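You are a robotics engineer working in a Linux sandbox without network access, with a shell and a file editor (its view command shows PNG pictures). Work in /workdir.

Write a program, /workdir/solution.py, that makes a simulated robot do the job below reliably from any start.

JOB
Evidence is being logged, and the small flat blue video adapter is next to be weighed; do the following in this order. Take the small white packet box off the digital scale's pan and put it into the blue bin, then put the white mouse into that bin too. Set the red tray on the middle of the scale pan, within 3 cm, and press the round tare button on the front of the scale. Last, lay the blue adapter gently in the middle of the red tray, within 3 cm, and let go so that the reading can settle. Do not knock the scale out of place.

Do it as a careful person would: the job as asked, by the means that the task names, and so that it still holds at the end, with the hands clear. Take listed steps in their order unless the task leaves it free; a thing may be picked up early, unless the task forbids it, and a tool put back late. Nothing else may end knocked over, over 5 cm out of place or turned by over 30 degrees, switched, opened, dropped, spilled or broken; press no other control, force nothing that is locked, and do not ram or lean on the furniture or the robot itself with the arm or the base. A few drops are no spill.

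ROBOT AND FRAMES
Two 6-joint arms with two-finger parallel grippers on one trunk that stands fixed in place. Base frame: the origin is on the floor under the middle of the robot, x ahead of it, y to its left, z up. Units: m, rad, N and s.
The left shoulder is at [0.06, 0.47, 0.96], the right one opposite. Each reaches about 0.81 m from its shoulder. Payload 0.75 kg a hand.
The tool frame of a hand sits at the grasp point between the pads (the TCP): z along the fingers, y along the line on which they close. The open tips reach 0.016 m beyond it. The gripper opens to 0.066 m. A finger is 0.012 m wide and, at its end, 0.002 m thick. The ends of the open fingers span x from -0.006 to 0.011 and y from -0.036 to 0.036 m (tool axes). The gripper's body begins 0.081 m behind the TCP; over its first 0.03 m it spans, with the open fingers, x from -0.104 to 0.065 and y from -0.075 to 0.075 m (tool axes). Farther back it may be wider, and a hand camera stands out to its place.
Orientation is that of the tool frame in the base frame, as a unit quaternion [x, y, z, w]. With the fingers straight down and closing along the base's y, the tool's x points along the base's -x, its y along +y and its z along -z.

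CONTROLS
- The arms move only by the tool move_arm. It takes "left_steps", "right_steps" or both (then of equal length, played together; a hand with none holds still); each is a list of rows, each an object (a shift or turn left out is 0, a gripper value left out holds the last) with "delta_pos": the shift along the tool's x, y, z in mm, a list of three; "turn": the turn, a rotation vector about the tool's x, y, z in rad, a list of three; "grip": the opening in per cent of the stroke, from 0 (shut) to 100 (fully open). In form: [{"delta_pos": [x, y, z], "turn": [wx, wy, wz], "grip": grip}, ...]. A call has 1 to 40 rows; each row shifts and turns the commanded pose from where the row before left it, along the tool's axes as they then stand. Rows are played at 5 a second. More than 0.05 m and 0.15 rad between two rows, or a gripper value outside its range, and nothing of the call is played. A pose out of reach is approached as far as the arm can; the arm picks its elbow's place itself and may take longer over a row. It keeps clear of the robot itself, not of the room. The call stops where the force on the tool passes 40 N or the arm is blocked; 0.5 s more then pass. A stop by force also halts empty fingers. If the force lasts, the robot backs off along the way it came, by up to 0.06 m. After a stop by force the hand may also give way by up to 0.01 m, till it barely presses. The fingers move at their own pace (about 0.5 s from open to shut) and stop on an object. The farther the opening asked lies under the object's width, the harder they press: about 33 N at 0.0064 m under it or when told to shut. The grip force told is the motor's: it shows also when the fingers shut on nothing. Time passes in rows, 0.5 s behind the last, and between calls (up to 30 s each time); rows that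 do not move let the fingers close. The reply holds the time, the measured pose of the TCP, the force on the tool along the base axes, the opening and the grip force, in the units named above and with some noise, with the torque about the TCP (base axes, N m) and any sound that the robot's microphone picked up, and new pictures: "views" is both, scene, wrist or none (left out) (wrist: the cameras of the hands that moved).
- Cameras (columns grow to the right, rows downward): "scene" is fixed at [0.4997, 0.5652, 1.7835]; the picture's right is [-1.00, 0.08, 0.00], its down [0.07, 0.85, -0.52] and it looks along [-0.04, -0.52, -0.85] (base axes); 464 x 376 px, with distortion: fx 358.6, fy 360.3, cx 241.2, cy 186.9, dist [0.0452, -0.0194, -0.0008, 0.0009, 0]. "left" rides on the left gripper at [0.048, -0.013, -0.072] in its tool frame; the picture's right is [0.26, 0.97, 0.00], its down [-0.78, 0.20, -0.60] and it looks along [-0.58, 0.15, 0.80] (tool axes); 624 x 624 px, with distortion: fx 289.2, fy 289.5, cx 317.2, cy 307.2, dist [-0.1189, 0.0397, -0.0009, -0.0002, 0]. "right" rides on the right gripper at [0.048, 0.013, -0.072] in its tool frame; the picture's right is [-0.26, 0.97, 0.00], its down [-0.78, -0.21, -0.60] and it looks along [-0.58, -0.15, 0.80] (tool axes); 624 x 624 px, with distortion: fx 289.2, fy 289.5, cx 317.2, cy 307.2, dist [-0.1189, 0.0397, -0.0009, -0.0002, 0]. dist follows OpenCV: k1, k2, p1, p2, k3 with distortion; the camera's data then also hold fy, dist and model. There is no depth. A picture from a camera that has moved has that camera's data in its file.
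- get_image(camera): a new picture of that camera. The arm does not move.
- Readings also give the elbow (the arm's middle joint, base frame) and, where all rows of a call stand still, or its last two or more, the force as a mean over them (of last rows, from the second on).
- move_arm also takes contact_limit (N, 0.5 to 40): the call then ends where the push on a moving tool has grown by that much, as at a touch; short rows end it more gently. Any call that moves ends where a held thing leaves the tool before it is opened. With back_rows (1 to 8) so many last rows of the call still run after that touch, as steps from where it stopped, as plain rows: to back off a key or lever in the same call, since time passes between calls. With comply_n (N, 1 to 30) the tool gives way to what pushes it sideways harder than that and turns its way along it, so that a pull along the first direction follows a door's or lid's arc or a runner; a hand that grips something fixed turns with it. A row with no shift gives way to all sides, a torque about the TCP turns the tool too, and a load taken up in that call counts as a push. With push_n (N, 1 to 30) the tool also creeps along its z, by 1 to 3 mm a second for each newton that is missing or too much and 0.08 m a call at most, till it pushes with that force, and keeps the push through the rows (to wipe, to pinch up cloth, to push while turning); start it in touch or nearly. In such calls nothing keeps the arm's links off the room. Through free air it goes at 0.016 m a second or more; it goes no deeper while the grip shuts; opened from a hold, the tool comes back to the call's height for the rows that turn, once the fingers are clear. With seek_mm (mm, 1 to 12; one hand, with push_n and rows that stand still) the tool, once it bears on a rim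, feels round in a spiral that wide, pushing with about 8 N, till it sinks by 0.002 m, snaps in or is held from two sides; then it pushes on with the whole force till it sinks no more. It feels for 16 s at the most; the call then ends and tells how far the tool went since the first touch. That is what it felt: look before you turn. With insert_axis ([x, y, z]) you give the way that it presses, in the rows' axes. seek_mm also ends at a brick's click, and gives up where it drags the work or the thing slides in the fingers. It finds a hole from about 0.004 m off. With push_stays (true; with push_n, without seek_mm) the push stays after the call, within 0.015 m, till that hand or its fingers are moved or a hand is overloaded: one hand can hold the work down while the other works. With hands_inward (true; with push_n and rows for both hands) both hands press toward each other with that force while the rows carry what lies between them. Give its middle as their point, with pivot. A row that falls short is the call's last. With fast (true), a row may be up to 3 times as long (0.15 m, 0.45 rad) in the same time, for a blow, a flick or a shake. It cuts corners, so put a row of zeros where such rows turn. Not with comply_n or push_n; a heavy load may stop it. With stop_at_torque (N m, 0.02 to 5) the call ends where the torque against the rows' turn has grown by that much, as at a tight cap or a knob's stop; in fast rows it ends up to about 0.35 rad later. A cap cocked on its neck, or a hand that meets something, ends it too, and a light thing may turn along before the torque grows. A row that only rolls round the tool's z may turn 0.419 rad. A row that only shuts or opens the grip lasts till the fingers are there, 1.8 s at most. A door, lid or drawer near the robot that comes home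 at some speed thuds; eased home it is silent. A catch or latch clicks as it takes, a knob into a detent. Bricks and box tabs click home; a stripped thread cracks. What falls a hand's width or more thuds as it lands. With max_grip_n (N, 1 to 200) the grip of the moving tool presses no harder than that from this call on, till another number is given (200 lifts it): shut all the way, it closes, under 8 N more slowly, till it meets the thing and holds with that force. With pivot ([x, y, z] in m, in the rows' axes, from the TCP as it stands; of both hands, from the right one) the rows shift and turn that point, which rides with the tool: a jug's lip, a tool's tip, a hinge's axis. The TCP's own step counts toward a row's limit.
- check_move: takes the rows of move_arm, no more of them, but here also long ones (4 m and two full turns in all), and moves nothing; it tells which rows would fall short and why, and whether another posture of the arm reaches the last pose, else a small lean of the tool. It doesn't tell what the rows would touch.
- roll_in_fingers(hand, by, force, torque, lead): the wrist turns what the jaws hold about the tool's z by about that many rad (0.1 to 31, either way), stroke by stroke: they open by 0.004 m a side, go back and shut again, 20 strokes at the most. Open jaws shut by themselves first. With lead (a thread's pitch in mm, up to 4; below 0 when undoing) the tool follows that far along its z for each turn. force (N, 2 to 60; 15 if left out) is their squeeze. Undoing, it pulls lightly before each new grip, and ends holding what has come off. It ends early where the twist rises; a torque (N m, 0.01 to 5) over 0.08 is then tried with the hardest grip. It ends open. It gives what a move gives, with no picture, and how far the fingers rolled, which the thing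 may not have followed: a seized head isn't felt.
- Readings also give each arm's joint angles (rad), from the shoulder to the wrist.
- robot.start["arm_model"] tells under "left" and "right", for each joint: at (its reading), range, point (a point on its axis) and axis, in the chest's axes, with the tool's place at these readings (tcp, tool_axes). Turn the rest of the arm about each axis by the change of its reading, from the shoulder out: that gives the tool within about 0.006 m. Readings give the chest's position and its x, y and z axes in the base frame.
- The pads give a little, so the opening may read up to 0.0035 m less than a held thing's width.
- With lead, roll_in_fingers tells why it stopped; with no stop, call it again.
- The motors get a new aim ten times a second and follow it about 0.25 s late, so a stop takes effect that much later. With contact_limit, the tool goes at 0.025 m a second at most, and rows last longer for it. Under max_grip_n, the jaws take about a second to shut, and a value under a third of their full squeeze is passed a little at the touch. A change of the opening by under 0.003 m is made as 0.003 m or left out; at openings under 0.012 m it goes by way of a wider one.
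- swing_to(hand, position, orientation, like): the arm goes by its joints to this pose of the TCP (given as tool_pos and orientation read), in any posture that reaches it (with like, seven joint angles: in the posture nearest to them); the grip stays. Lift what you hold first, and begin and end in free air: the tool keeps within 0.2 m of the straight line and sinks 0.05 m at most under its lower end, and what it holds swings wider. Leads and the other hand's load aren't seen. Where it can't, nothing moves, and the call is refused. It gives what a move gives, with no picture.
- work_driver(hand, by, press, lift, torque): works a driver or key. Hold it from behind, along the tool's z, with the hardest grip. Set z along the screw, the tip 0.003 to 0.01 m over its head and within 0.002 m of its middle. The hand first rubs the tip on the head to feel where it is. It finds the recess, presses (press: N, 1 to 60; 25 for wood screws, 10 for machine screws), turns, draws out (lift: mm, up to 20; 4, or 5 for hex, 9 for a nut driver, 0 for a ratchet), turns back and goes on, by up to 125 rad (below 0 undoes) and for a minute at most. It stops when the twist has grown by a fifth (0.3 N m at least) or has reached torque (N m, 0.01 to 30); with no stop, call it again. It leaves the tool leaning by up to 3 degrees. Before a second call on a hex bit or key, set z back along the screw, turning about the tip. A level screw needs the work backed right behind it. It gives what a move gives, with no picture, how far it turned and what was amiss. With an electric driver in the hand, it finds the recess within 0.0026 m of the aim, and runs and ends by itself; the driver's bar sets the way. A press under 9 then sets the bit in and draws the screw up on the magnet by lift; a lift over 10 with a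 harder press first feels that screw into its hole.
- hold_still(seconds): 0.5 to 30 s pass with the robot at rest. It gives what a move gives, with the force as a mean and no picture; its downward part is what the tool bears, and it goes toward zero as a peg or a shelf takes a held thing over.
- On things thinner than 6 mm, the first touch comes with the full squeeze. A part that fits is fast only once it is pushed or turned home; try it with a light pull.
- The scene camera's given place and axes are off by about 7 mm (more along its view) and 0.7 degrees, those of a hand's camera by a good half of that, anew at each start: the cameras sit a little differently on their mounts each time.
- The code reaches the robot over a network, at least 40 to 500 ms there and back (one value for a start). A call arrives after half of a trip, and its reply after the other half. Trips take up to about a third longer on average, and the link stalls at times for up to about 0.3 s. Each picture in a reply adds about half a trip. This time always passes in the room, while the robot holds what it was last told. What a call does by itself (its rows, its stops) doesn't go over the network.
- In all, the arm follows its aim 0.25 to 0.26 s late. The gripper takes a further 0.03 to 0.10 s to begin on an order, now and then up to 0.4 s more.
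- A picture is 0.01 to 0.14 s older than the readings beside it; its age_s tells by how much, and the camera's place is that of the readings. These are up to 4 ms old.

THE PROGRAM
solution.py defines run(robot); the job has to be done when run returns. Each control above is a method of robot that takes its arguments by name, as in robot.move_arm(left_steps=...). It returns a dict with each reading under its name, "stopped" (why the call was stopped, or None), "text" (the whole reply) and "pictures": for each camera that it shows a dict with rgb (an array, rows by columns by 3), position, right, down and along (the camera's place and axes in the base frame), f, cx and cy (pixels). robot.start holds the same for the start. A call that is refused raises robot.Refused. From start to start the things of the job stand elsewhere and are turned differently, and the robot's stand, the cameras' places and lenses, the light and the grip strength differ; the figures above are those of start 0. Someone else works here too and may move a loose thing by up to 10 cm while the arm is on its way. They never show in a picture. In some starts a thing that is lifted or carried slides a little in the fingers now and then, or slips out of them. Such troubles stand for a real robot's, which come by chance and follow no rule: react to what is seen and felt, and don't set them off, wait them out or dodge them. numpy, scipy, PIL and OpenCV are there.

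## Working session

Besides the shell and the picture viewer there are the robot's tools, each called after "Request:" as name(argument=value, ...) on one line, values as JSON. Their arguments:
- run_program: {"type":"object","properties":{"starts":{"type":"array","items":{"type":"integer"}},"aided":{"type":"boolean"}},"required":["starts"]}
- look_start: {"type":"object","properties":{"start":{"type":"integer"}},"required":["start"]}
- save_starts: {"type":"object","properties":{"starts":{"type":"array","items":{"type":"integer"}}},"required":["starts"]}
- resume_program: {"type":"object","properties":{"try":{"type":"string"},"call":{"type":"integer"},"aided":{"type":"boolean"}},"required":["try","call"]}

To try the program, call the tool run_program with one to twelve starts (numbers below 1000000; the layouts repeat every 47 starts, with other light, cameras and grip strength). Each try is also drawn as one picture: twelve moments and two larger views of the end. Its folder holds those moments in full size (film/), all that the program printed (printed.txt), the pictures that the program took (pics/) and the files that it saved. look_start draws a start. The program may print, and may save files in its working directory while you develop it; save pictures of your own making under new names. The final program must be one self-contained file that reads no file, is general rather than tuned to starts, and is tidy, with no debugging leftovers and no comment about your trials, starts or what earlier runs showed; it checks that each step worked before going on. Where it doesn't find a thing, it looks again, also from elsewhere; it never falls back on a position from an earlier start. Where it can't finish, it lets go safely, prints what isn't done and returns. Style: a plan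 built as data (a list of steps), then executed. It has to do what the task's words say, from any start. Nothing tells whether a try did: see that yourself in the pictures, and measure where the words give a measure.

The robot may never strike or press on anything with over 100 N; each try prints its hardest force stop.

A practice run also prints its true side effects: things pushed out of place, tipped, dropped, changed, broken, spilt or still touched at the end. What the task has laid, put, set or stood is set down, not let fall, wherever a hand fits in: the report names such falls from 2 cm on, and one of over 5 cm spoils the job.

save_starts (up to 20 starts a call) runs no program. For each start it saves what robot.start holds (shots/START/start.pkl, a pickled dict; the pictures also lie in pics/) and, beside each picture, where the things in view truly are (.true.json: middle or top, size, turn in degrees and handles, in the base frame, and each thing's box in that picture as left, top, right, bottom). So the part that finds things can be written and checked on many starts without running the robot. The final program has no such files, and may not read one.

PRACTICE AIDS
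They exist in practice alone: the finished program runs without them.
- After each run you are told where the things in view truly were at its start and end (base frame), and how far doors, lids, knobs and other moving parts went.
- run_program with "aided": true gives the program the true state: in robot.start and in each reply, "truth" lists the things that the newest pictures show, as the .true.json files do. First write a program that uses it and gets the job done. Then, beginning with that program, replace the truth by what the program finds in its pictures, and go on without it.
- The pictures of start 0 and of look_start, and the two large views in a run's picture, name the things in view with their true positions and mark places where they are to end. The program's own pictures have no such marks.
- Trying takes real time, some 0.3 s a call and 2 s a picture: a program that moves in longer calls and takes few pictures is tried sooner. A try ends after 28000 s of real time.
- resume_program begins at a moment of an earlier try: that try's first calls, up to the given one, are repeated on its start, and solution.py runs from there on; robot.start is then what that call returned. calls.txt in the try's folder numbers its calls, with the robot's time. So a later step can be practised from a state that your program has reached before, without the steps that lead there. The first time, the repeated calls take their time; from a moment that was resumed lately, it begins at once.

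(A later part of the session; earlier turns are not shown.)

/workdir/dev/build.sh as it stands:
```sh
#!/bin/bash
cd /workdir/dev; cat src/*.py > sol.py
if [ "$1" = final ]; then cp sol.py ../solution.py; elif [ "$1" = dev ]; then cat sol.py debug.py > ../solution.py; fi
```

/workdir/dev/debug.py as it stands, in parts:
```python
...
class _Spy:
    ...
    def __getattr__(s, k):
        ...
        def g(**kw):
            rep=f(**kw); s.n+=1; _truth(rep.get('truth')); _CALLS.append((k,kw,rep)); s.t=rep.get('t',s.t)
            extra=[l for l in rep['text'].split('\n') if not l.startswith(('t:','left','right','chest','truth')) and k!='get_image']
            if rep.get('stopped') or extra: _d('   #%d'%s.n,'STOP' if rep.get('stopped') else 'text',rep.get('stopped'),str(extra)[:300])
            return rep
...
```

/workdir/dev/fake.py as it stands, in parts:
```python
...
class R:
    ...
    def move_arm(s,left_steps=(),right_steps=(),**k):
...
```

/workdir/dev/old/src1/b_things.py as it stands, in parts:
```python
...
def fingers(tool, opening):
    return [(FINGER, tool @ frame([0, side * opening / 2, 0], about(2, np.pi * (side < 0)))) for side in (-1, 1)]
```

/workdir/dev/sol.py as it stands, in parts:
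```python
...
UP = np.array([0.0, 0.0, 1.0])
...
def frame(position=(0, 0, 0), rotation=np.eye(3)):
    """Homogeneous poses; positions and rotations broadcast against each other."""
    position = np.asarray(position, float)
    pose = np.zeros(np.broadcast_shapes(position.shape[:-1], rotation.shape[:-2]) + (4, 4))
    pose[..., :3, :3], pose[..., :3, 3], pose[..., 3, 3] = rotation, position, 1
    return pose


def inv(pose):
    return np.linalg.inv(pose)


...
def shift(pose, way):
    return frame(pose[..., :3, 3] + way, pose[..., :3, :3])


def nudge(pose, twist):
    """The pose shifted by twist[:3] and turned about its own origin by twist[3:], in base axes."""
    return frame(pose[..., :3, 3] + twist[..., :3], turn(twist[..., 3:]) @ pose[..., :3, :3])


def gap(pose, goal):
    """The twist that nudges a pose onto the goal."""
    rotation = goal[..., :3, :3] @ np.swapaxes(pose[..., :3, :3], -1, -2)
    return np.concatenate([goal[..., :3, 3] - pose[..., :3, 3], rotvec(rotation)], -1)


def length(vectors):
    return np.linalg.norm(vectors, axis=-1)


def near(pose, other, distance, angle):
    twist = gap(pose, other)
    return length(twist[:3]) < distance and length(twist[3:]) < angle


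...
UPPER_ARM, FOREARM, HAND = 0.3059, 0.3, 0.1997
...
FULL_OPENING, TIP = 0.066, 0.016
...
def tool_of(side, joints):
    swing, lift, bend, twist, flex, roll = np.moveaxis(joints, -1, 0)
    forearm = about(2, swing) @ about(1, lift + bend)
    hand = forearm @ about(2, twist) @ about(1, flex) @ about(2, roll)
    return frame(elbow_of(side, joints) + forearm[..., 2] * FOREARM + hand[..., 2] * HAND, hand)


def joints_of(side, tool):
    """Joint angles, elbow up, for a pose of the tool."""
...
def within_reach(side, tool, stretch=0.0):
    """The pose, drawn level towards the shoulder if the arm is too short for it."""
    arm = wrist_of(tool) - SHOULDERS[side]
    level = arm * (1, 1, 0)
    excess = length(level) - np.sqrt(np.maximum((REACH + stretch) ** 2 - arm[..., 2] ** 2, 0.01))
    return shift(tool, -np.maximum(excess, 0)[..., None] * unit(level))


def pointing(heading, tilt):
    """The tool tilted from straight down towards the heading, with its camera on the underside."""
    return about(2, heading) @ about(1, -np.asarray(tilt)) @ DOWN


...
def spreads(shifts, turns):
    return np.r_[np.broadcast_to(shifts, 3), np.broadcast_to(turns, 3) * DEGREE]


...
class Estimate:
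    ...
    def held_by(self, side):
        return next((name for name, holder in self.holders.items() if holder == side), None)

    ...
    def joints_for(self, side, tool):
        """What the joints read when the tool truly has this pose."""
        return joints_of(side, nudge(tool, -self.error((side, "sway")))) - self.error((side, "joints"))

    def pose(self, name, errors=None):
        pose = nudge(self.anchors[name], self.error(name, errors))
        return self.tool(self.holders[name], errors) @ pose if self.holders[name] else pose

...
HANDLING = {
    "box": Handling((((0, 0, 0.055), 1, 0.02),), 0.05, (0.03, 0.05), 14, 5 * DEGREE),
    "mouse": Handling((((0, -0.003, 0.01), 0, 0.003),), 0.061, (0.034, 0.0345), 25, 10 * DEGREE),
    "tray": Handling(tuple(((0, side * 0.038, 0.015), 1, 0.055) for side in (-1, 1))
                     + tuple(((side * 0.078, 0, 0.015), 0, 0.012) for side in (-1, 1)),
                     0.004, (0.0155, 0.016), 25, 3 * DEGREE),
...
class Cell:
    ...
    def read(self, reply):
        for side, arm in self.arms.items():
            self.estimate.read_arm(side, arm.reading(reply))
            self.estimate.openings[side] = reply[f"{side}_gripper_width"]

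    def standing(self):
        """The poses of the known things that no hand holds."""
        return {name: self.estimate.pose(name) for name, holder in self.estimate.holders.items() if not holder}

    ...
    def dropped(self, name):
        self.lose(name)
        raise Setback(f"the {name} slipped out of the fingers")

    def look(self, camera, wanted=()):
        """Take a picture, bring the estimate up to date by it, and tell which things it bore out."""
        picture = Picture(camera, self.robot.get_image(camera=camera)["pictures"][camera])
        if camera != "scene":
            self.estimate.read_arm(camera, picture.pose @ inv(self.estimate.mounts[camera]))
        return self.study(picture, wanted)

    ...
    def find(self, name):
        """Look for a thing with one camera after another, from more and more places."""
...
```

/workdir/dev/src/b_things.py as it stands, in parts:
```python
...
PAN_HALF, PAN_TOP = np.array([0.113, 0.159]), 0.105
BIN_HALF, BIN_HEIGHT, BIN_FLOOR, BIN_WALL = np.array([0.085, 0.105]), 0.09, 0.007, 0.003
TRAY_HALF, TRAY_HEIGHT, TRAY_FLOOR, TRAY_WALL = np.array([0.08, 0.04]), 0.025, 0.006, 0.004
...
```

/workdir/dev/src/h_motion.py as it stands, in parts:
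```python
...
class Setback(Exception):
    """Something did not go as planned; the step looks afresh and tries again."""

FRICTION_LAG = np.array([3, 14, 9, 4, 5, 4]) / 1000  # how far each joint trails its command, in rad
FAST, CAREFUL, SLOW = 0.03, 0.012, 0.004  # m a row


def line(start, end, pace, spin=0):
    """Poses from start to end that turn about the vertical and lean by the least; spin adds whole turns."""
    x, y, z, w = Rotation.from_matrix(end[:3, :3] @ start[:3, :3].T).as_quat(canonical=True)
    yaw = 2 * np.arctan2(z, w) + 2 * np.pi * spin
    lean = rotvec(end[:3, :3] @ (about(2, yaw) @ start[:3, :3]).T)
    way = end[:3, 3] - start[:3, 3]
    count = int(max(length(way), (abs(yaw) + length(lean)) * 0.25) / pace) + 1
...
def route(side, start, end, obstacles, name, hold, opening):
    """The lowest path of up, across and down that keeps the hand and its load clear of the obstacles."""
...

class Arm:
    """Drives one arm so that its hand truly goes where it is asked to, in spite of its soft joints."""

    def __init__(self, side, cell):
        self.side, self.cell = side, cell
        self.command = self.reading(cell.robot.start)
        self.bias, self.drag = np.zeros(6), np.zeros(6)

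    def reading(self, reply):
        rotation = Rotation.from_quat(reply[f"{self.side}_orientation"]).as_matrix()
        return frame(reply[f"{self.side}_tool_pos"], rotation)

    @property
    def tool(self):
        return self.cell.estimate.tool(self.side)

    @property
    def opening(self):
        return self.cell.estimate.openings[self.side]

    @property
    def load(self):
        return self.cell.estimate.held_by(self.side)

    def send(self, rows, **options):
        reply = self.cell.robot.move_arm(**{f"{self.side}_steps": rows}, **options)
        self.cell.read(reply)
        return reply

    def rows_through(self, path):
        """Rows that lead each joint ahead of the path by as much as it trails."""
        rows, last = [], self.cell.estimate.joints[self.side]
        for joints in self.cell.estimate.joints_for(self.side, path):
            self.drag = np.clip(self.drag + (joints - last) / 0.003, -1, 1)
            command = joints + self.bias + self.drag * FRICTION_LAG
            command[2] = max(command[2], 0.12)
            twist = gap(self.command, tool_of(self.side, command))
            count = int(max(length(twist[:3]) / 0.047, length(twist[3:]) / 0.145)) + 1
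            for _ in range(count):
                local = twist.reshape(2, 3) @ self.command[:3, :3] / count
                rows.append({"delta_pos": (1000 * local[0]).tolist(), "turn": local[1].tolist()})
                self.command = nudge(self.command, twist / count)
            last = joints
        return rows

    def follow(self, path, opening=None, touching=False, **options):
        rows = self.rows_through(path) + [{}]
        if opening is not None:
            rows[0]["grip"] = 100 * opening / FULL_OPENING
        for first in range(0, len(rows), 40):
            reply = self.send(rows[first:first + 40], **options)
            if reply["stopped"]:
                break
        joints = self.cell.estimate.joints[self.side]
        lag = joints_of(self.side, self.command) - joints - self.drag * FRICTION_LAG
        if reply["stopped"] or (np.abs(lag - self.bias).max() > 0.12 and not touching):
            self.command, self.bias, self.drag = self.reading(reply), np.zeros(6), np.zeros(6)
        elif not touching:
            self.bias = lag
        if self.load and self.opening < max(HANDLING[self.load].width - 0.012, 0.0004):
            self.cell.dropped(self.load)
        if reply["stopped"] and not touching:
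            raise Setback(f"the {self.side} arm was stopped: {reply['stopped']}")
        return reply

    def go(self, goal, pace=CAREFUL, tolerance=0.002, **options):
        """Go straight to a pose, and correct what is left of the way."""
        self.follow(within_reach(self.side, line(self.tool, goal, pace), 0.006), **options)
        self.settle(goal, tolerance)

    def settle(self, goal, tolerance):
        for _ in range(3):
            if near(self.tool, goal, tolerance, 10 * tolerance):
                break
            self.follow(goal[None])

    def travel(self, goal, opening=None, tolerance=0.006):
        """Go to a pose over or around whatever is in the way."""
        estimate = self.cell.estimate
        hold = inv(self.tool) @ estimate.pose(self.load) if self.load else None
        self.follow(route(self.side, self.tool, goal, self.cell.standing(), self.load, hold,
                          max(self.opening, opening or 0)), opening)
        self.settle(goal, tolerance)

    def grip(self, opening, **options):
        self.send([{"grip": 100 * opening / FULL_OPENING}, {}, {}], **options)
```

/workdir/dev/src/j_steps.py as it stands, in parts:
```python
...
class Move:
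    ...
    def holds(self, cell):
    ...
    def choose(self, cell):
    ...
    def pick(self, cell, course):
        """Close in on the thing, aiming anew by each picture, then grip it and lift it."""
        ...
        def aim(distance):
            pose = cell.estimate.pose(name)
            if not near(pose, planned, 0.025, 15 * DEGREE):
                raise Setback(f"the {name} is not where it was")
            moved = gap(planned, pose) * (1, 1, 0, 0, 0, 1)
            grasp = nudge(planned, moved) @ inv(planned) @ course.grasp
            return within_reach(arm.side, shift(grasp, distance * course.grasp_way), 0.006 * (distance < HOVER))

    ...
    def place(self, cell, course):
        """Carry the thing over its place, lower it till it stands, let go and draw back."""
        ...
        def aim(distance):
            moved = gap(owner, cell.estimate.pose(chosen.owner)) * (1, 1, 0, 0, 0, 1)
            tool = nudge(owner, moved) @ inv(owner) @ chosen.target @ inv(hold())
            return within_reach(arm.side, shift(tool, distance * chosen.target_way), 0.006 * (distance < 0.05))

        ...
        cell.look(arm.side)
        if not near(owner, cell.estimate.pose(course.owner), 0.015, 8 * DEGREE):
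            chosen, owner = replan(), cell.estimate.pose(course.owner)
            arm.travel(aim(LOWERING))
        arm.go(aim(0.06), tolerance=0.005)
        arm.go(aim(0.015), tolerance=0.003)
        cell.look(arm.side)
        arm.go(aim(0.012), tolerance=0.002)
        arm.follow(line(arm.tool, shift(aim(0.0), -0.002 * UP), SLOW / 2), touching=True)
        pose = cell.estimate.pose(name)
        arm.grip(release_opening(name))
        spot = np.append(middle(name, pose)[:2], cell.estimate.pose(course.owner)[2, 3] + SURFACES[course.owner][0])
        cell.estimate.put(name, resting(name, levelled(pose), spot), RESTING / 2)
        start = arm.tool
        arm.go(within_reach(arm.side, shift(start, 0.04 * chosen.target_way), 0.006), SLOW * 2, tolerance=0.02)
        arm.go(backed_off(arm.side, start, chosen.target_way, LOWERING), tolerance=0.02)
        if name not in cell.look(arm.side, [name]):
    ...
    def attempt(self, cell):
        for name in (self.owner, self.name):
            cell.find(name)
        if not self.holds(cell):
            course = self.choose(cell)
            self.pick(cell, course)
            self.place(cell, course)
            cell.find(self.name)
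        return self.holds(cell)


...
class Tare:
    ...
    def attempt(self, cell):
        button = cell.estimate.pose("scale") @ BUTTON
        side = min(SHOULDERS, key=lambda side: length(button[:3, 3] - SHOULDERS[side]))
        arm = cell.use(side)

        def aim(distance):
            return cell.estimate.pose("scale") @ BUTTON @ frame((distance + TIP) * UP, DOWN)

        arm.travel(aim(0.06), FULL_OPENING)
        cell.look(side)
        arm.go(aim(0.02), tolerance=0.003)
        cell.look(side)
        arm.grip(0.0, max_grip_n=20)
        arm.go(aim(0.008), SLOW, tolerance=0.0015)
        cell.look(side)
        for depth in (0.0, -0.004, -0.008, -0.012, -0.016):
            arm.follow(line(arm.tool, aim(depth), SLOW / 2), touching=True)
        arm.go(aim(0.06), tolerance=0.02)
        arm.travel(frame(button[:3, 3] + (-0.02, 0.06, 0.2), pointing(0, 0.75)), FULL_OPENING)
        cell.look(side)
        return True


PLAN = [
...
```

```bash
cd /workdir/dev; python3 - <<'EOF'
import re
p='src/h_motion.py';s=open(p).read()
s=s.replace('''FRICTION_LAG = np.array([3, 14, 9, 4, 5, 4]) / 1000  # how far each joint trails its command, in rad
FAST, CAREFUL, SLOW = 0.03, 0.012, 0.004  # m a row
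''','''FAST, CAREFUL, SLOW = 0.03, 0.012, 0.004  # m a row


def joint_lag(joints, drag):
    """How far the joints trail their command: they sag, and friction drags against their last movement."""
    reach = UPPER_ARM * np.sin(joints[1]) + FOREARM * np.sin(joints[1] + joints[2])
    friction = np.array([2.4, 6.6 + 28 * reach, 8, 2.5, 4, 2.6])
    return (drag * friction - (0, 57 * reach - 5, 4.5, 0, 0, 0)) / 1000
''')
i=s.index('class Arm:')
s=s[:i]+'''class Arm:
    """Drives one arm so that its hand truly goes where it is asked to, in spite of its soft joints."""

    def __init__(self, side, cell):
        self.side, self.cell = side, cell
        self.bias, self.drag = np.zeros(6), np.zeros(6)
        joints = joints_of(side, self.reading(cell.robot.start))
        self.command = tool_of(side, joints + joint_lag(joints, self.drag))

    def reading(self, reply):
        rotation = Rotation.from_quat(reply[f"{self.side}_orientation"]).as_matrix()
        return frame(reply[f"{self.side}_tool_pos"], rotation)

    @property
    def joints(self):
        return self.cell.estimate.joints[self.side]

    @property
    def tool(self):
        return self.cell.estimate.tool(self.side)

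    @property
    def opening(self):
        return self.cell.estimate.openings[self.side]

    @property
    def load(self):
        return self.cell.estimate.held_by(self.side)

    @property
    def stretch(self):
        """From 0 for a bent arm to 1 for a straight one, which is less exact and reads friction as a large force."""
        return np.clip((1.1 - self.joints[2]) / 0.5, 0, 1)

    def rows_to(self, joints):
        """Rows that lead each joint ahead of these angles by as much as it trails."""
        command = joints + self.bias + joint_lag(joints, self.drag)
        command[2] = max(command[2], 0.12)
        twist, rows = gap(self.command, tool_of(self.side, command)), []
        count = int(max(length(twist[:3]) / 0.047, length(twist[3:]) / 0.145)) + 1
        for _ in range(count):
            local = twist.reshape(2, 3) @ self.command[:3, :3] / count
            rows.append({"delta_pos": (1000 * local[0]).tolist(), "turn": local[1].tolist()})
            self.command = nudge(self.command, twist / count)
        return rows

    def play(self, rows, **options):
        for first in range(0, len(rows), 40):
            reply = self.cell.robot.move_arm(**{f"{self.side}_steps": rows[first:first + 40]}, **options)
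            self.cell.read(reply)
            if reply["stopped"]:
                self.command, self.bias, self.drag = self.reading(reply), np.zeros(6), np.zeros(6)
                break
        return reply

    def follow(self, path, opening=None, touching=False):
        """Go through the poses; a stop of the stretched arm comes of its friction, so it goes on from there."""
        for _ in range(4):
            rows, last = [], self.joints
            for joints in self.cell.estimate.joints_for(self.side, path):
                self.drag, last = np.clip(self.drag + (joints - last) / 0.003, -1, 1), joints
                rows += self.rows_to(joints)
            if opening is not None:
                rows[0]["grip"] = 100 * opening / FULL_OPENING
            reply = self.play(rows + [{}])
            if self.load and self.opening < max(HANDLING[self.load].width - 0.012, 0.0004):
                self.cell.dropped(self.load)
            if not reply["stopped"]:
                if not touching:
                    self.bias = joints_of(self.side, self.command) - self.joints - joint_lag(self.joints, self.drag)
                return reply
            if self.stretch < 0.5:
                break
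            path = path[length(gap(path, self.tool) * spreads(1, 10)).argmin():]
        raise Setback(f"the {self.side} arm was stopped")

    def go(self, goal, pace=CAREFUL, tolerance=0.002):
        """Go straight to a pose, and correct what is left of the way."""
        self.follow(within_reach(self.side, line(self.tool, goal, pace), 0.006))
        self.settle(goal, tolerance)

    def settle(self, goal, tolerance):
        tolerance += 0.003 * self.stretch
        for _ in range(3):
            if near(self.tool, goal, tolerance, 10 * tolerance):
                break
            self.follow(goal[None])

    def travel(self, goal, opening=None, tolerance=0.006):
        """Go to a pose over or around whatever is in the way."""
        estimate = self.cell.estimate
        hold = inv(self.tool) @ estimate.pose(self.load) if self.load else None
        self.follow(route(self.side, self.tool, goal, self.cell.standing(), self.load, hold,
                          max(self.opening, opening or 0)), opening)
        self.settle(goal, tolerance)

    def grip(self, opening, **options):
        """Cease to push, and move the fingers."""
        self.drag *= 0.3
        self.play(self.rows_to(self.joints) + [{}, {"grip": 100 * opening / FULL_OPENING}, {}, {}], **options)
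'''
open(p,'w').write(s)

p='src/j_steps.py';s=open(p).read()
s=s.replace("arm.follow(line(arm.tool, shift(aim(0.0), -0.002 * UP), SLOW / 2), touching=True)","arm.follow(line(arm.tool, shift(aim(0.0), -0.006 * UP), SLOW / 2), touching=True)")
s=s.replace('''        arm.travel(aim(0.06), FULL_OPENING)
        cell.look(side)''','''        arm.travel(frame(button[:3, 3] + (-0.02, 0.06, 0.2), pointing(0, 0.75)), FULL_OPENING)
        cell.look(side)
        cell.look("scene")
        arm.travel(aim(0.06), FULL_OPENING)
        cell.look(side)''')
s=s.replace('''        cell.look(side)
        return True
''','''        cell.look(side)
        cell.look("scene")
        return True
''')
s=s.replace('''        for name in (self.owner, self.name):
            cell.find(name)
        if not self.holds(cell):
            course = self.choose(cell)
            self.pick(cell, course)
            self.place(cell, course)
            cell.find(self.name)
        return self.holds(cell)
''','''        if not cell.estimate.holders.get(self.name):
            for name in (self.owner, self.name):
                cell.find(name)
            if self.holds(cell):
                return True
            self.course = self.choose(cell)
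            self.pick(cell, self.course)
        self.place(cell, self.course)
        cell.find(self.name)
        return self.holds(cell)
''')
open(p,'w').write(s)
p='src/b_things.py';s=open(p).read()
s=s.replace("0.09, 0.007, 0.003","0.09, 0.004, 0.003");open(p,'w').write(s)
EOF
bash build.sh dev; OMP_NUM_THREADS=1 python3 fake.py 2>&1 | tail
```

```text
put the box into the bin True 153 8.473159551620483
put the mouse into the bin True 331 3.2855193614959717
put the tray on the scale True 550 3.425870656967163
press the tare button True 691 0.3377084732055664
put the adapter into the tray True 893 3.495271921157837
```

Request:
run_program(starts=[1,2], aided=true)

```text
start 1: the program ran to its end; ended at 308 s after 135 calls; force stops 3, the hardest at 40 N; side effects: none; picture: runs/009_start1/film.png
truly, at the start (base frame, m): screen wipes box middle [0.51, -0.06, 1.0], turned 180.0 degrees; parts bin middle [0.58, -0.27, 0.885], turned -180.0 degrees; mouse middle [0.346, -0.309, 0.857], turned -65.0 degrees; reject tray middle [0.435, -0.429, 0.852], turned -180.0 degrees; parcel scale pan top [0.51, 0.01, 0.945], turned -90.0 degrees; parcel scale tare button middle [0.346, -0.05, 0.904], slid to -0.0 (shut 0.0, open 0.002); video adapter middle [0.453, 0.312, 0.848], turned 170.0 degrees; note pad middle [0.45, 0.6, 0.87], turned -160.0 degrees; parcel scale middle [0.49, 0.01, 1.05], turned -90.0 degrees; second near repair desk laptop lid middle [0.57, 0.57, 0.864], turned to -0.0 degrees (shut 0.0, open 130.0); laptop middle [0.57, 0.57, 0.849], turned -176.0 degrees; laptop power adapter middle [0.63, 0.56, 0.887], turned -172.0 degrees
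truly, at the end (base frame, m): screen wipes box middle [0.563, -0.216, 0.899], turned -166.0 degrees; parts bin middle [0.58, -0.27, 0.885], turned -180.0 degrees; mouse middle [0.591, -0.313, 0.861], turned -166.0 degrees; reject tray middle [0.507, 0.009, 0.957], turned -157.0 degrees; parcel scale pan top [0.51, 0.01, 0.945], turned -90.0 degrees; parcel scale tare button middle [0.346, -0.05, 0.904], slid to -0.0 (shut 0.0, open 0.002); video adapter middle [0.511, 0.009, 0.956], turned -157.0 degrees; note pad middle [0.45, 0.6, 0.87], turned -160.0 degrees; second near repair desk laptop lid middle [0.57, 0.57, 0.864], turned to -0.0 degrees (shut 0.0, open 130.0); laptop middle [0.57, 0.57, 0.849], turned -176.0 degrees; laptop power adapter middle [0.63, 0.56, 0.887], turned -172.0 degrees
truly, parts that move: parcel scale tare button slides from 0 (shut) to 2 (open) mm: -0 at the start, -0 to 2 on the way, -0 at the end; second near repair desk laptop lid turns from 0 (shut) to 130 (open) degrees: -0 at the start, -0 to -0 on the way, -0 at the end

start 2: the program ran to its end; ended at 357 s after 155 calls; force stops 0; side effects: none; picture: runs/009_start2/film.png
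truly, at the start (base frame, m): screen wipes box middle [0.51, 0.04, 1.0], turned 180.0 degrees; parts bin middle [0.601, -0.22, 0.885], turned -94.0 degrees; mouse middle [0.364, -0.139, 0.857], turned -71.0 degrees; reject tray middle [0.436, -0.385, 0.852], turned 180.0 degrees; parcel scale pan top [0.51, 0.11, 0.945], turned -90.0 degrees; parcel scale tare button middle [0.346, 0.05, 0.904], slid to -0.0 (shut 0.0, open 0.002); video adapter middle [0.43, 0.42, 0.848], turned 174.0 degrees; note pad middle [0.45, 0.7, 0.87], turned -160.0 degrees; second near repair desk laptop lid middle [0.57, 0.67, 0.864], turned to -0.0 degrees (shut 0.0, open 130.0); laptop middle [0.57, 0.67, 0.849], turned -176.0 degrees; parcel scale middle [0.49, 0.11, 1.05], turned -90.0 degrees; laptop power adapter middle [0.63, 0.66, 0.887], turned -172.0 degrees
truly, at the end (base frame, m): screen wipes box middle [0.643, -0.244, 0.899], turned 160.0 degrees; parts bin middle [0.601, -0.22, 0.885], turned -94.0 degrees; mouse middle [0.56, -0.2, 0.861], turned -68.0 degrees; reject tray middle [0.512, 0.118, 0.957], turned 138.0 degrees; parcel scale pan top [0.51, 0.11, 0.945], turned -90.0 degrees; parcel scale tare button middle [0.346, 0.05, 0.904], slid to -0.0 (shut 0.0, open 0.002); video adapter middle [0.508, 0.113, 0.956], turned -55.0 degrees; note pad middle [0.45, 0.7, 0.87], turned -160.0 degrees; mouse middle [0.52, -0.6, 0.857], turned -95.0 degrees; second near repair desk laptop lid middle [0.57, 0.67, 0.864], turned to -0.0 degrees (shut 0.0, open 130.0); laptop middle [0.57, 0.67, 0.849], turned -176.0 degrees
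truly, parts that move: parcel scale tare button slides from 0 (shut) to 2 (open) mm: -0 at the start, -0 to 2 on the way, -0 at the end; second near repair desk laptop lid turns from 0 (shut) to 130 (open) degrees: -0 at the start, -0 to -0 on the way, -0 at the end
put the mouse into the bin: the mouse is not where it was
put the mouse into the bin: the mouse slipped out of the fingers
put the mouse into the bin: the mouse is not where it was
```

```bash
cd /workdir/runs; grep -n -A60 "plan \[('r', 'tray', 'scale')\]" 009_start1/dbg.txt | tail -n +14 | cut -c1-230 | head -75
```

```text
76-#70 look right [] 0.3s | bin? 1.00/0.1 (6 -16 -0 y-1) | tra? 0.80/0.3 (-3 -10 3 y-1 t3/0) | 0? 0.96/0.5 | 1? 0.50/0.9
77:plan [('r', 'tray', 'scale')] cost 0.1 tilt 90 target [ 0.522 -0.003  0.946] lean 1 1.5s
78-   #71 t177 r n26 to [ 0.478 -0.076  1.077] err [ 0.7 -1.8  2.4] 0.6 F[-21.8, -23.0, -16.9] w2.0
79-#72 look scene [] 0.6s | sca 0.92/0.6 (12 -12 -0 y-1) | box 1.00/0.6 (7 -15 -0 y-1) | bin 1.00/0.7 (6 -15 -0 y-1) | tra 1.00/0.3 (15 -10 -3 y-1 t1/3) | mou 1.00/1.0 (6 -15 1 y-2) | ada 0.95/1.0 (20 -7 0 y-3)
80-#73 look right [] 0.4s | sca? 0.97/0.1 (12 -13 0 y-1) | box 0.97/0.8 (6 -14 -0 y-1) | bin 1.00/0.3 (6 -15 -0 y-1) | tra? 0.79/0.3 (12 -13 4 y-1 t2/3) | mou? 1.00/0.2 (5 -15 1 y-1) | 0? 1.00/0.4 | 1? 0.52/1.0
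81-   #74 t181 r n5 to [ 0.492 -0.063  1.037] err [-1.9 -0.   1.2] 0.4 F[-3.1, -3.1, 2.1] w2.0
82-   #75 t183 r n5 to [ 0.504 -0.052  0.992] err [-0.4  1.7 -2.2] 0.4 F[-3.4, -3.2, 3.4] w2.0
83-#76 look right [] 0.4s | sca? 1.00/0.1 (12 -13 0 y-1) | box? 1.00/0.2 (6 -15 -0 y-1) | tra? 0.80/0.3 (12 -14 3 y-1 t1/2) | 0? 1.00/0.4 | 1? 0.53/1.0
84-   #77 t185 r n1 to [ 0.504 -0.052  0.989] err [  2.4   0.5 -10. ] 0.8 F[19.6, 21.2, 8.3] w2.0
85-   #78 STOP stopped in row 2 (right hand): the force on the tool passed its limit at 40 N (the readings are from after the stop); the commanded pose is now the measured one ['stops so far: 1, the hardest at 40 N', 'stopped in r
86-   #79 text None ['stops so far: 1, the hardest at 40 N']
87-   #79 t188 r n1 to [ 0.504 -0.052  0.989] err [ 1.2 -0.3  4.4] 0.6 F[1.3, 1.2, 2.9] w2.0
88-   #80 text None ['stops so far: 1, the hardest at 40 N']
89-   #80 t191 r n12 to [ 0.505 -0.052  0.971] err [-0.6  0.2  2.6] 0.4 F[24.5, 26.3, 9.8] w2.0 touch
90-   #81 text None ['stops so far: 1, the hardest at 40 N']
91-   #81 grip 16 -> 16.3 force 0.0
92-   #82 text None ['stops so far: 1, the hardest at 40 N']
93-   #82 t195 r n5 to [ 0.501 -0.053  1.014] err [-0.9 -0.4  1.7] 0.2 F[-24.0, -26.0, -12.5] w16.3
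94-   #83 STOP stopped in row 3 (right hand): the force on the tool passed its limit at 40 N (the readings are from after the stop); the commanded pose is now the measured one ['stops so far: 2, the hardest at 40 N', 'stopped in r
95-   #84 text None ['stops so far: 2, the hardest at 40 N']
96-   #84 t198 r n6 to [ 0.477 -0.076  1.074] err [0.6 0.2 6.2] 0.8 F[14.6, 14.6, 5.9] w16.3
97-#85 look right ['tray'] 1.7s | sca? 0.99/0.2 (12 -13 0 y-1) | box 0.98/0.8 (6 -14 -0 y-1) | bin 1.00/0.3 (6 -16 -0 y-1) | tra 1.00/0.7 (12 -13 1 y-2) | mou? 1.00/0.1 (5 -15 1 y-1) | ada? 0.94/0.2 (19 -8 -0 y-2) | 0 0.96/1.0 | 1
98-   #86 STOP stopped in row 2 (right hand): the force on the tool passed its limit at 40 N (the readings are from after the stop); the commanded pose is now the measured one ['stops so far: 3, the hardest at 40 N', 'stopped in r
99-   #87 text None ['stops so far: 3, the hardest at 40 N']
100-   #87 t205 r n8 to [0.337 0.001 1.106] err [-0.3 -0.4  4.1] 1.1 F[-5.8, -23.8, -10.8] w66.0
101-#88 look right [] 1.6s | sca 0.99/0.8 (13 -13 0 y-1) | box 0.99/0.5 (6 -15 -0 y-1) | bin 1.00/0.7 (6 -15 -0 y-1) | tra 0.98/1.0 (11 -12 0 y-2) | mou? 1.00/0.3 (5 -16 1 y-1) | 0? 0.51/1.0 | 1 1.00/1.0
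102-#89 look scene [] 0.6s | sca 0.90/0.7 (13 -13 -0 y-1) | box 1.00/0.7 (6 -15 -0 y-1) | bin 1.00/1.0 (7 -16 -0 y-1) | tra 1.00/0.9 (11 -11 1 y-1) | mou 1.00/1.0 (6 -16 1 y-1)
103-   #90 text None ['stops so far: 3, the hardest at 40 N']
104-   #90 t210 r n7 to [ 0.318 -0.058  0.971] err [1.3 0.4 1.3] 0.1 F[6.2, 21.5, 1.6] w66.0
105-#91 look right [] 0.6s | sca 1.00/0.5 (12 -13 0 y-1) | box? 1.00/0.2 (6 -15 -0 y-1) | bin? 1.00/0.1 (6 -16 -0 y-1) | tra 1.00/0.6 (11 -12 0 y-1) | 0 0.99/1.0 | 1 1.00/1.0
106-   #92 text None ['stops so far: 3, the hardest at 40 N']
107-   #92 t214 r n4 to [ 0.338 -0.059  0.936] err [ 0.  -1.2  1.2] 0.2 F[-0.7, 3.7, 6.8] w66.0
108-#93 look right [] 0.8s | sca 0.99/0.4 (12 -13 0 y-1) | box? 1.00/0.2 (6 -15 -0 y-1) | tra 1.00/0.6 (11 -13 0 y-1) | 0 0.98/1.0 | 1 1.00/1.0
109-   #94 text None ['stops so far: 3, the hardest at 40 N']
110-   #94 grip 0 -> 0.0 force 4.4
111-   #95 text None ['stops so far: 3, the hardest at 40 N']
112-   #95 t220 r n3 to [ 0.344 -0.059  0.926] err [-0.4 -1.1 -1.3] 0.2 F[-8.0, -17.1, -0.3] w0.0
113-   #96 text None ['stops so far: 3, the hardest at 40 N']
114-   #96 t221 r n1 to [ 0.344 -0.059  0.926] err [ 0.2 -0.6 -0.9] 0.0 F[-6.3, -16.8, -0.5] w0.0
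115-#97 look right [] 0.8s | sca? 0.99/0.1 (12 -13 -0 y-1) | bin? 1.00/0.1 (7 -16 -0 y-1) | 0 0.94/0.4 | 1? 0.38/1.0
116-   #98 text None ['stops so far: 3, the hardest at 40 N']
117-   #98 t225 r n8 to [ 0.348 -0.059  0.919] err [0.8 0.8 1.7] 0.5 F[-5.9, -11.0, 1.4] w0.0 touch
118-   #99 text None ['stops so far: 3, the hardest at 40 N']
119-   #99 t227 r n3 to [ 0.35  -0.059  0.915] err [0.9 1.1 0.9] 0.5 F[-6.0, -14.4, 0.1] w0.0 touch
120-   #100 text None ['stops so far: 3, the hardest at 40 N']
121-   #100 t229 r n3 to [ 0.353 -0.059  0.912] err [0.7 1.2 2.7] 0.5 F[-4.8, -6.0, 5.4] w0.0 touch
122-   #101 text None ['heard: click', 'stops so far: 3, the hardest at 40 N']
123-   #101 t230 r n4 to [ 0.355 -0.06   0.908] err [-0.2  1.5  4.7] 0.7 F[-6.6, -8.8, 7.8] w0.0 touch
124-   #102 text None ['stops so far: 3, the hardest at 40 N']
125-   #102 t232 r n5 to [ 0.357 -0.06   0.905] err [-2.2  1.6  8.1] 0.7 F[-8.8, -6.6, 13.2] w0.0 touch
126-   #103 text None ['stops so far: 3, the hardest at 40 N']
127-   #103 t235 r n6 to [ 0.318 -0.059  0.97 ] err [-0.3 -0.6 -0.5] 0.4 F[-0.2, -2.8, -10.0] w0.0
128-   #104 text None ['stops so far: 3, the hardest at 40 N']
129-   #104 t238 r n7 to [0.337 0.001 1.106] err [-5.  -1.3 -1.2] 0.4 F[-4.7, -24.2, -12.2] w65.6
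130-#105 look right [] 1.7s | sca 0.99/0.8 (12 -13 0 y-1) | box 1.00/0.5 (6 -15 -0 y-1) | bin 1.00/0.6 (6 -15 -0 y-1) | tra 0.99/1.0 (10 -12 0 y-1) | mou? 1.00/0.2 (6 -17 1 y-1) | 0? 0.52/1.0 | 1 1.00/1.0
131-#106 look scene [] 0.6s | sca 0.90/0.7 (12 -13 -0 y-1) | box 1.00/0.7 (6 -15 -0 y-1) | bin 1.00/1.0 (7 -16 -0 y-1) | tra 1.00/0.9 (11 -12 1 y-1) | mou 1.00/1.0 (7 -16 1 y-2)
132-plan [('l', 'adapter', 'tray')] cost 1.3 tilt 33 target [ 0.52  -0.008  0.951] lean 0 2.2s
133-   #107 text None ['stops so far: 3, the hardest at 40 N']
134-   #107 t247 r n14 to [ 0.31 -0.38  1.12] err [ 3.8 -1.   4.9] 1.0 F[9.5, 5.0, 6.3] w65.6
135-   #108 text None ['stops so far: 3, the hardest at 40 N']
136-   #108 t251 l n16 to [0.478 0.338 0.913] err [ 0.5  1.4 -2.8] 0.2 F[-15.0, 1.9, -0.5] w66.0
137-#109 look left ['adapter'] 2.1s | sca 0.85/0.5 (10 -11 -0 y-1) | bin? 0.00/0.3 (6 -14 0 y-1) | tra 1.00/1.0 (7 -10 1 y-1) | ada 0.98/1.0 (9 -8 -0 y-1) | 0? 0.59/1.0 | 1 0.97/1.0
```

View /workdir/runs/009_start2/film.png

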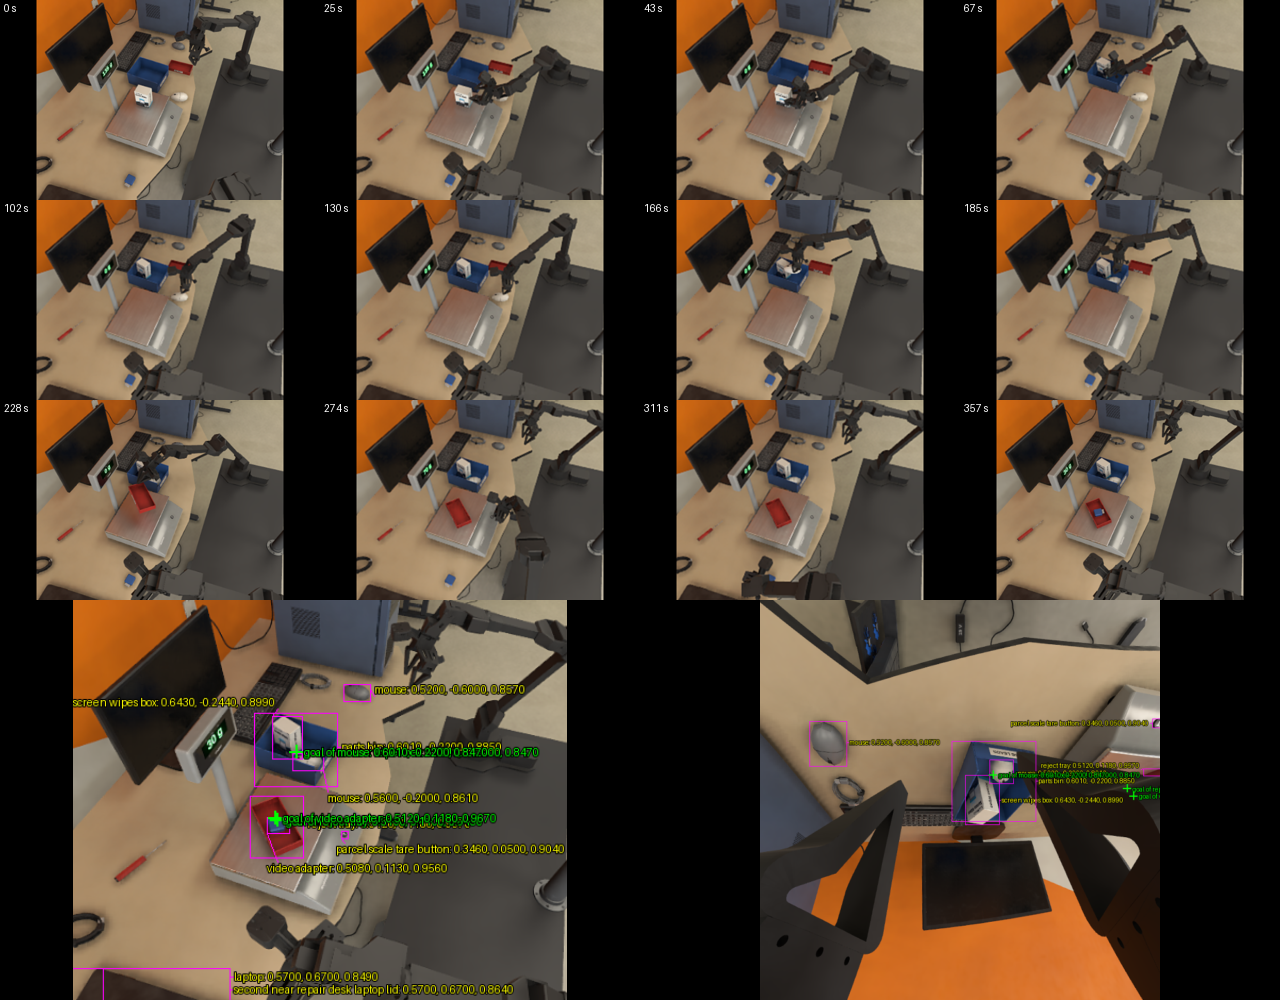

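```bash
cd /workdir/dev; python3 - <<'EOF'
p='debug.py';s=open(p).read()
s=s.replace("'chest','truth'))","'chest','truth','stops so far'))").replace("rep.get('stopped'),str(extra)[:300])","str(extra)[:170])")
open(p,'w').write(s)
EOF
cd ../runs; grep -v "text None" 009_start2/dbg.txt | sed -n '1,82p' | cut -c1-220
```

```text
#0 look scene ['scale', 'box'] 1.7s | sca 0.99/1.0 (-9 3 -0 y-0) | box 1.00/1.0 (-8 3 -0 y-1)
   #1 t4 l n7 to [0.3  0.48 1.12] err [ 0.1  0.9 -0.6] 0.6 F[9.9, 3.8, 10.2] w66.0
   #2 t7 r n8 to [ 0.31 -0.38  1.12] err [ 0.   1.3 -1.6] 0.6 F[9.4, 5.6, 8.4] w66.0
#3 look scene ['scale', 'box'] 1.0s | sca 0.99/0.9 (-8 2 -0 y-0) | box 1.00/1.0 (-7 1 -0 y-1)
#4 look right ['bin', 'tray', 'mouse'] 7.5s | sca? 1.00/0.1 (-3 3 -0 y0) | bin 1.00/0.8 (4 7 -0 y1) | tra 1.00/1.0 (2 3 1 y1) | mou 0.96/1.0 (-3 5 1 y179) | 0? 0.18/1.0 | 1 0.96/1.0
#5 look left ['adapter'] 1.9s | sca? 0.99/0.2 (-1 1 0 y0) | ada 1.00/1.0 (-3 3 -0 y-0) | 0 0.99/1.0 | 1 0.75/1.0
plan [('r', 'box', 'bin')] cost 3.9 tilt 61 target [ 0.559 -0.231  0.844] lean 0 2.1s
   #6 t25 r n17 to [0.442 0.041 1.061] err [3.6 0.1 0.2] 0.4 F[-10.7, -25.9, -5.7] w66.0
#7 look right ['box'] 2.8s | sca 0.98/0.4 (1 3 0 y1) | box 1.00/1.0 (3 2 -0 y1) | bin 0.99/0.4 (6 3 -0 y0) | 0? 0.05/1.0 | 1 0.95/1.0
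   #8 t29 r n1 to [0.445 0.042 1.061] err [  1.8   1.9 -17.8] 1.7 F[10.0, 23.6, 5.1] w66.0
   #9 t30 r n1 to [0.445 0.042 1.061] err [-1.3 -2.2 14.7] 1.3 F[11.7, 29.6, 5.0] w66.0
   #10 t32 r n1 to [0.445 0.042 1.061] err [-1.2  0.4  5.1] 0.6 F[-10.2, -26.8, -6.2] w66.0
   #11 t33 r n3 to [0.467 0.042 1.041] err [-0.7 -0.2 -1.6] 0.3 F[-12.2, -24.7, -4.0] w66.0
#12 look right [] 1.2s | sca 0.98/0.4 (1 3 0 y1) | box 1.00/0.9 (3 2 -0 y1) | bin 0.99/0.3 (6 3 -0 y0) | 0? 0.05/1.0 | 1 0.94/1.0
   #13 t36 r n1 to [0.471 0.042 1.037] err [ 0.1 -0.8 -0.7] 0.2 F[2.6, 6.6, 4.8] w66.0
   #14 t38 r n8 to [0.493 0.041 1.017] err [0.3 0.1 1.2] 0.3 F[-13.9, -26.2, -3.0] w66.0
#15 look right [] 1.2s | sca 0.97/0.3 (0 2 -0 y1) | box 1.00/0.9 (3 2 -0 y1) | bin? 1.00/0.3 (6 3 -0 y0) | 0? 0.12/0.7 | 1 0.90/1.0
   #16 grip 0 -> 49.2 force 12.6
   #17 t44 r n4 to [0.466 0.041 1.024] err [ 0.3 -1.5 -8.1] 0.6 F[14.1, 29.3, -1.9] w49.2
#18 look right [] 0.5s | sca? 0.93/0.2 (-0 2 0 y1) | box 1.00/0.9 (2 1 -0 y1 t1/1) | bin 0.99/0.3 (5 2 -0 y-0) | 0? 0.11/0.5 | 1? 0.88/0.7
plan [('r', 'box', 'bin'), ('r', 'mouse', 'bin')] cost 5.0 tilt 90 target [ 0.645 -0.245  0.851] lean 5 6.3s
   #19 t56 r n18 to [ 0.568 -0.224  0.997] err [-2.  -0.7  2.9] 0.5 F[-0.3, 0.2, 4.6] w49.2
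#20 look scene [] 0.6s | sca 1.00/1.0 (0 2 -0 y0) | box 0.99/0.7 (6 -0 -1 y0 t6/8) | bin 0.85/0.7 (4 0 0 y0) | tra 1.00/0.5 (4 1 0 y1) | mou 1.00/1.0 (0 -0 1 y178) | ada 1.00/0.7 (-2 2 -0 y-0)
#21 look right [] 0.4s | box 1.00/0.9 (-0 1 1 y1 t7/8) | bin? 1.00/0.3 (4 -1 -0 y1) | 0? 0.23/0.6 | 1? 0.28/0.7
   #22 t60 r n5 to [ 0.588 -0.233  0.964] err [1.7 1.3 2.2] 0.3 F[-13.7, -9.3, 0.1] w49.2
   #23 t62 r n4 to [ 0.612 -0.24   0.927] err [-0.3  0.2 -0.8] 0.4 F[-13.7, -8.1, 2.3] w49.2
#24 look right [] 0.6s | box 1.00/0.9 (-1 -0 -0 y1 t5/6) | bin? 1.00/0.1 (4 0 0 y1) | 0? 0.22/0.6 | 1? 0.82/0.7
   #25 t64 r n1 to [ 0.613 -0.24   0.924] err [ 0.3 -1.  -0.1] 0.5 F[-13.8, -9.9, 2.8] w49.2
   #26 t67 r n9 to [ 0.62  -0.242  0.908] err [1.1 0.7 0.5] 0.1 F[-12.4, -7.9, 3.6] w49.2 touch
   #27 grip 62 -> 62.2 force 0.0
   #28 t70 r n5 to [ 0.601 -0.234  0.944] err [0.2 0.1 0.2] 0.5 F[15.6, 10.1, -6.3] w62.2
   #29 t72 r n5 to [ 0.57  -0.225  0.994] err [-0.1 -0.  -0.7] 0.6 F[14.7, 11.1, -4.5] w62.2
#30 look right ['box'] 2.7s | box 1.00/0.8 (-2 -2 0 y1) | bin 0.96/0.4 (1 -3 -0 y1) | 0 0.99/1.0 | 1? 0.40/1.0
plan [('r', 'mouse', 'bin')] cost 2.2 tilt 16 target [ 0.56  -0.196  0.85 ] lean 8 2.3s
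   #31 t82 r n15 to [ 0.348 -0.146  0.922] err [-1.6  1.   3.9] 0.5 F[1.3, 0.8, 6.0] w66.0
#32 look right ['mouse'] 8.0s | sca? 1.00/0.2 (-1 -2 0 y0) | box 1.00/0.5 (-2 -1 0 y1) | bin 1.00/0.5 (2 -3 -0 y0) | tra? 1.00/0.2 (-1 -3 0 y0) | mou 0.96/1.0 (-1 -4 2 y1) | 0 0.98/1.0 | 1 0.96/1.0
SETBACK the mouse is not where it was
plan [('r', 'mouse', 'bin')] cost 2.1 tilt 12 target [ 0.566 -0.2    0.847] lean 5 2.6s
   #33 t94 r n2 to [ 0.352 -0.147  0.924] err [-0.1  0.4  1. ] 0.3 F[-9.0, -11.7, -1.4] w66.0
#34 look right ['mouse'] 5.7s | sca? 0.99/0.2 (-1 -2 -0 y0) | box 1.00/0.5 (-2 -1 0 y0) | bin 1.00/0.5 (2 -3 -0 y0) | tra? 1.00/0.2 (-1 -3 0 y0) | mou 0.94/1.0 (-1 -4 2 y1) | 0 0.99/1.0 | 1 0.97/1.0
   #35 t102 r n1 to [ 0.352 -0.147  0.924] err [ 2.6 -0.3  0.3] 0.5 F[-3.6, -4.9, 1.6] w66.0
   #36 t103 r n3 to [ 0.355 -0.146  0.894] err [-2.7 -0.  -1.7] 0.3 F[-0.4, 0.6, 6.2] w66.0
   #37 t104 r n1 to [ 0.355 -0.146  0.894] err [1.2 1.4 0.5] 0.5 F[-9.7, -11.2, -1.1] w66.0
#38 look right [] 0.6s | sca? 0.99/0.2 (-1 -2 -0 y0) | box 1.00/0.4 (-2 -1 -0 y0) | bin 0.88/0.5 (1 -3 0 y0) | tra? 1.00/0.1 (-1 -3 0 y0) | mou 0.92/1.0 (-1 -4 2 y0) | 0 1.00/1.0 | 1 0.96/1.0
   #39 t107 r n1 to [ 0.356 -0.146  0.889] err [1.6 0.7 3.4] 0.4 F[1.8, 1.1, 7.0] w66.0
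   #40 t108 r n1 to [ 0.356 -0.146  0.889] err [-2.  -2.  -3.2] 0.4 F[1.8, 0.4, 5.8] w66.0
   #41 t109 r n1 to [ 0.356 -0.146  0.889] err [-0.2  0.4  0.2] 0.2 F[-8.1, -10.1, -1.4] w66.0
   #42 t111 r n8 to [ 0.359 -0.145  0.859] err [ 0.9 -0.8 -0.4] 0.2 F[0.0, 2.2, 6.5] w66.0
#43 look right [] 0.5s | sca? 0.95/0.2 (-1 -3 -0 y0) | box? 1.00/0.2 (-2 -1 -0 y0) | bin 1.00/0.5 (2 -3 0 y0) | mou 0.80/1.0 (-1 -4 1 y0) | 0 1.00/1.0 | 1 1.00/1.0
   #44 grip 0 -> 60.2 force 22.4
   #45 STOP stopped in row 5 (right hand): the held thing left the tool; the commanded pose is now the measured one ['stopped in row 5 (right hand): the held thing left the tool; the commanded pose is now the measured on
SETBACK the mouse slipped out of the fingers
   #46 t120 r n9 to [ 0.33  -0.176  1.096] err [-0.2 -2.3  9.3] 1.1 F[-8.7, -11.6, -9.1] w66.0
#47 look right ['mouse'] 5.2s | sca 0.97/0.6 (-1 -2 0 y0) | bin 1.00/0.7 (2 -2 -0 y0) | tra 1.00/1.0 (-1 -3 1 y0) | mou 0.99/1.0 (-2 -3 1 y180) | 0 0.82/1.0 | 1 1.00/1.0
plan [('r', 'mouse', 'bin')] cost 2.0 tilt 13 target [ 0.561 -0.201  0.854] lean 10 2.0s
   #48 t130 r n8 to [ 0.343 -0.148  0.922] err [ 1.2 -2.  -0.1] 0.2 F[0.8, 0.1, 6.3] w66.0
#49 look right ['mouse'] 5.1s | sca? 1.00/0.2 (-1 -2 0 y0) | box 1.00/0.5 (-1 -1 0 y1) | bin 1.00/0.5 (2 -3 -0 y0) | tra? 1.00/0.2 (-1 -4 0 y0) | mou 0.96/1.0 (0 -4 1 y1) | 0 1.00/1.0 | 1 0.96/1.0
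SETBACK the mouse is not where it was
plan [('r', 'mouse', 'bin')] cost 2.1 tilt 14 target [ 0.564 -0.195  0.851] lean 8 1.9s
   #50 t139 r n2 to [ 0.34  -0.151  0.922] err [  0.3   1.  -11.6] 1.8 F[9.1, 10.8, 0.2] w66.0
   #51 t140 r n1 to [ 0.34  -0.151  0.922] err [-0.4  0.6 11.6] 1.5 F[9.7, 11.6, -1.7] w66.0
   #52 t141 r n1 to [ 0.34  -0.151  0.922] err [-0.5 -0.4 -0.1] 0.4 F[-5.9, -4.4, 2.5] w66.0
#53 look right ['mouse'] 4.8s | sca? 1.00/0.2 (-1 -3 -0 y0) | box 1.00/0.5 (-1 -1 0 y1) | bin 1.00/0.5 (2 -3 -0 y0) | tra? 1.00/0.2 (-1 -3 0 y0) | mou 0.94/1.0 (-0 -4 2 y1) | 0 1.00/1.0 | 1 0.98/1.0
   #54 t147 r n1 to [ 0.34  -0.151  0.922] err [1.1 1.  1. ] 0.2 F[-8.4, -11.6, -0.5] w66.0
   #55 t149 r n3 to [ 0.347 -0.149  0.893] err [-0.2 -2.2 -0.4] 0.1 F[0.1, 2.4, 6.0] w66.0
#56 look right [] 0.7s | sca? 0.97/0.2 (-1 -3 -0 y0) | box 1.00/0.4 (-1 -1 -0 y1) | bin 0.93/0.5 (2 -3 0 y1) | tra? 1.00/0.1 (-1 -3 0 y0) | mou 0.85/1.0 (-0 -5 1 y1) | 0 1.00/1.0 | 1 0.96/1.0
   #57 t151 r n2 to [ 0.347 -0.149  0.888] err [-0.6 -0.1  0.4] 0.4 F[-6.3, -10.0, 1.0] w66.0
   #58 t154 r n8 to [ 0.354 -0.146  0.859] err [ 0.1  1.  -0.2] 0.3 F[-0.4, 0.8, 5.8] w66.0
#59 look right [] 0.6s | sca? 0.94/0.2 (-1 -2 0 y0) | box? 1.00/0.2 (-1 -2 -0 y1) | bin 1.00/0.5 (2 -3 0 y0) | mou 0.74/1.0 (-1 -5 1 y1) | 0 1.00/1.0 | 1 1.00/1.0
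   #60 grip 0 -> 59.5 force 22.3
   #61 t159 r n4 to [ 0.343 -0.152  0.886] err [ 0.7 -0.2 -0.7] 0.3 F[2.2, 1.0, -11.2] w59.5
#62 look right [] 0.7s | sca? 0.92/0.2 (-1 -3 0 y0) | box? 1.00/0.2 (-1 -2 -0 y1) | bin 0.94/0.5 (2 -3 0 y1) | mou 0.78/0.9 (-1 -5 2 y1 t4/0) | 0? 0.99/0.8 | 1? 0.98/0.9
plan [('r', 'mouse', 'bin')] cost 0.9 tilt 90 target [ 0.564 -0.203  0.849] lean 5 1.9s
   #63 t166 r n13 to [ 0.553 -0.206  0.969] err [-2.4  0.8  2.8] 0.9 F[-19.2, -10.1, -6.1] w59.5
#64 look scene [] 0.5s | sca 0.99/1.0 (-2 -2 -0 y0) | box 0.99/0.8 (1 -2 0 y1) | bin 0.81/0.8 (1 -4 0 y0) | tra 1.00/0.8 (0 -2 0 y1) | ada 1.00/0.7 (-3 -2 -0 y0) | mou 1.00/0.5 (-0 -3 -4 y0 t4/4)
#65 look right [] 0.5s | sca? 1.00/0.1 (-2 -2 0 y0) | box? 1.00/0.2 (0 -4 0 y-1) | bin 0.89/0.4 (0 -4 -0 y1) | mou 0.78/0.9 (-1 -5 5 y1 t3/4) | 0? 0.78/0.8 | 1? 0.95/0.9
   #66 t169 r n5 to [ 0.551 -0.207  0.929] err [ 0.5 -0.5 -0.5] 0.1 F[2.2, 0.5, 5.5] w59.5
   #67 t171 r n4 to [ 0.551 -0.207  0.884] err [-0.   0.7  0.8] 0.1 F[0.9, 0.9, 5.5] w58.3
#68 look right [] 0.4s | box? 1.00/0.2 (0 -4 0 y-0) | bin 0.99/0.4 (-0 -4 0 y1) | mou 0.85/0.9 (-2 -4 4 y-0 t4/4) | 0? 0.86/0.8 | 1? 0.36/0.9
   #69 t173 r n1 to [ 0.55  -0.207  0.883] err [ 1.6  2.2 -1.4] 0.2 F[1.5, 1.1, 1.2] w58.3
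   #70 t174 r n1 to [ 0.55  -0.207  0.883] err [-2.8 -1.  -2.3] 0.4 F[18.9, 12.7, -3.6] w58.3
   #71 t175 r n1 to [ 0.55  -0.207  0.883] err [ 2.  -0.3  4.5] 0.6 F[-12.8, -7.5, -2.4] w58.3
```

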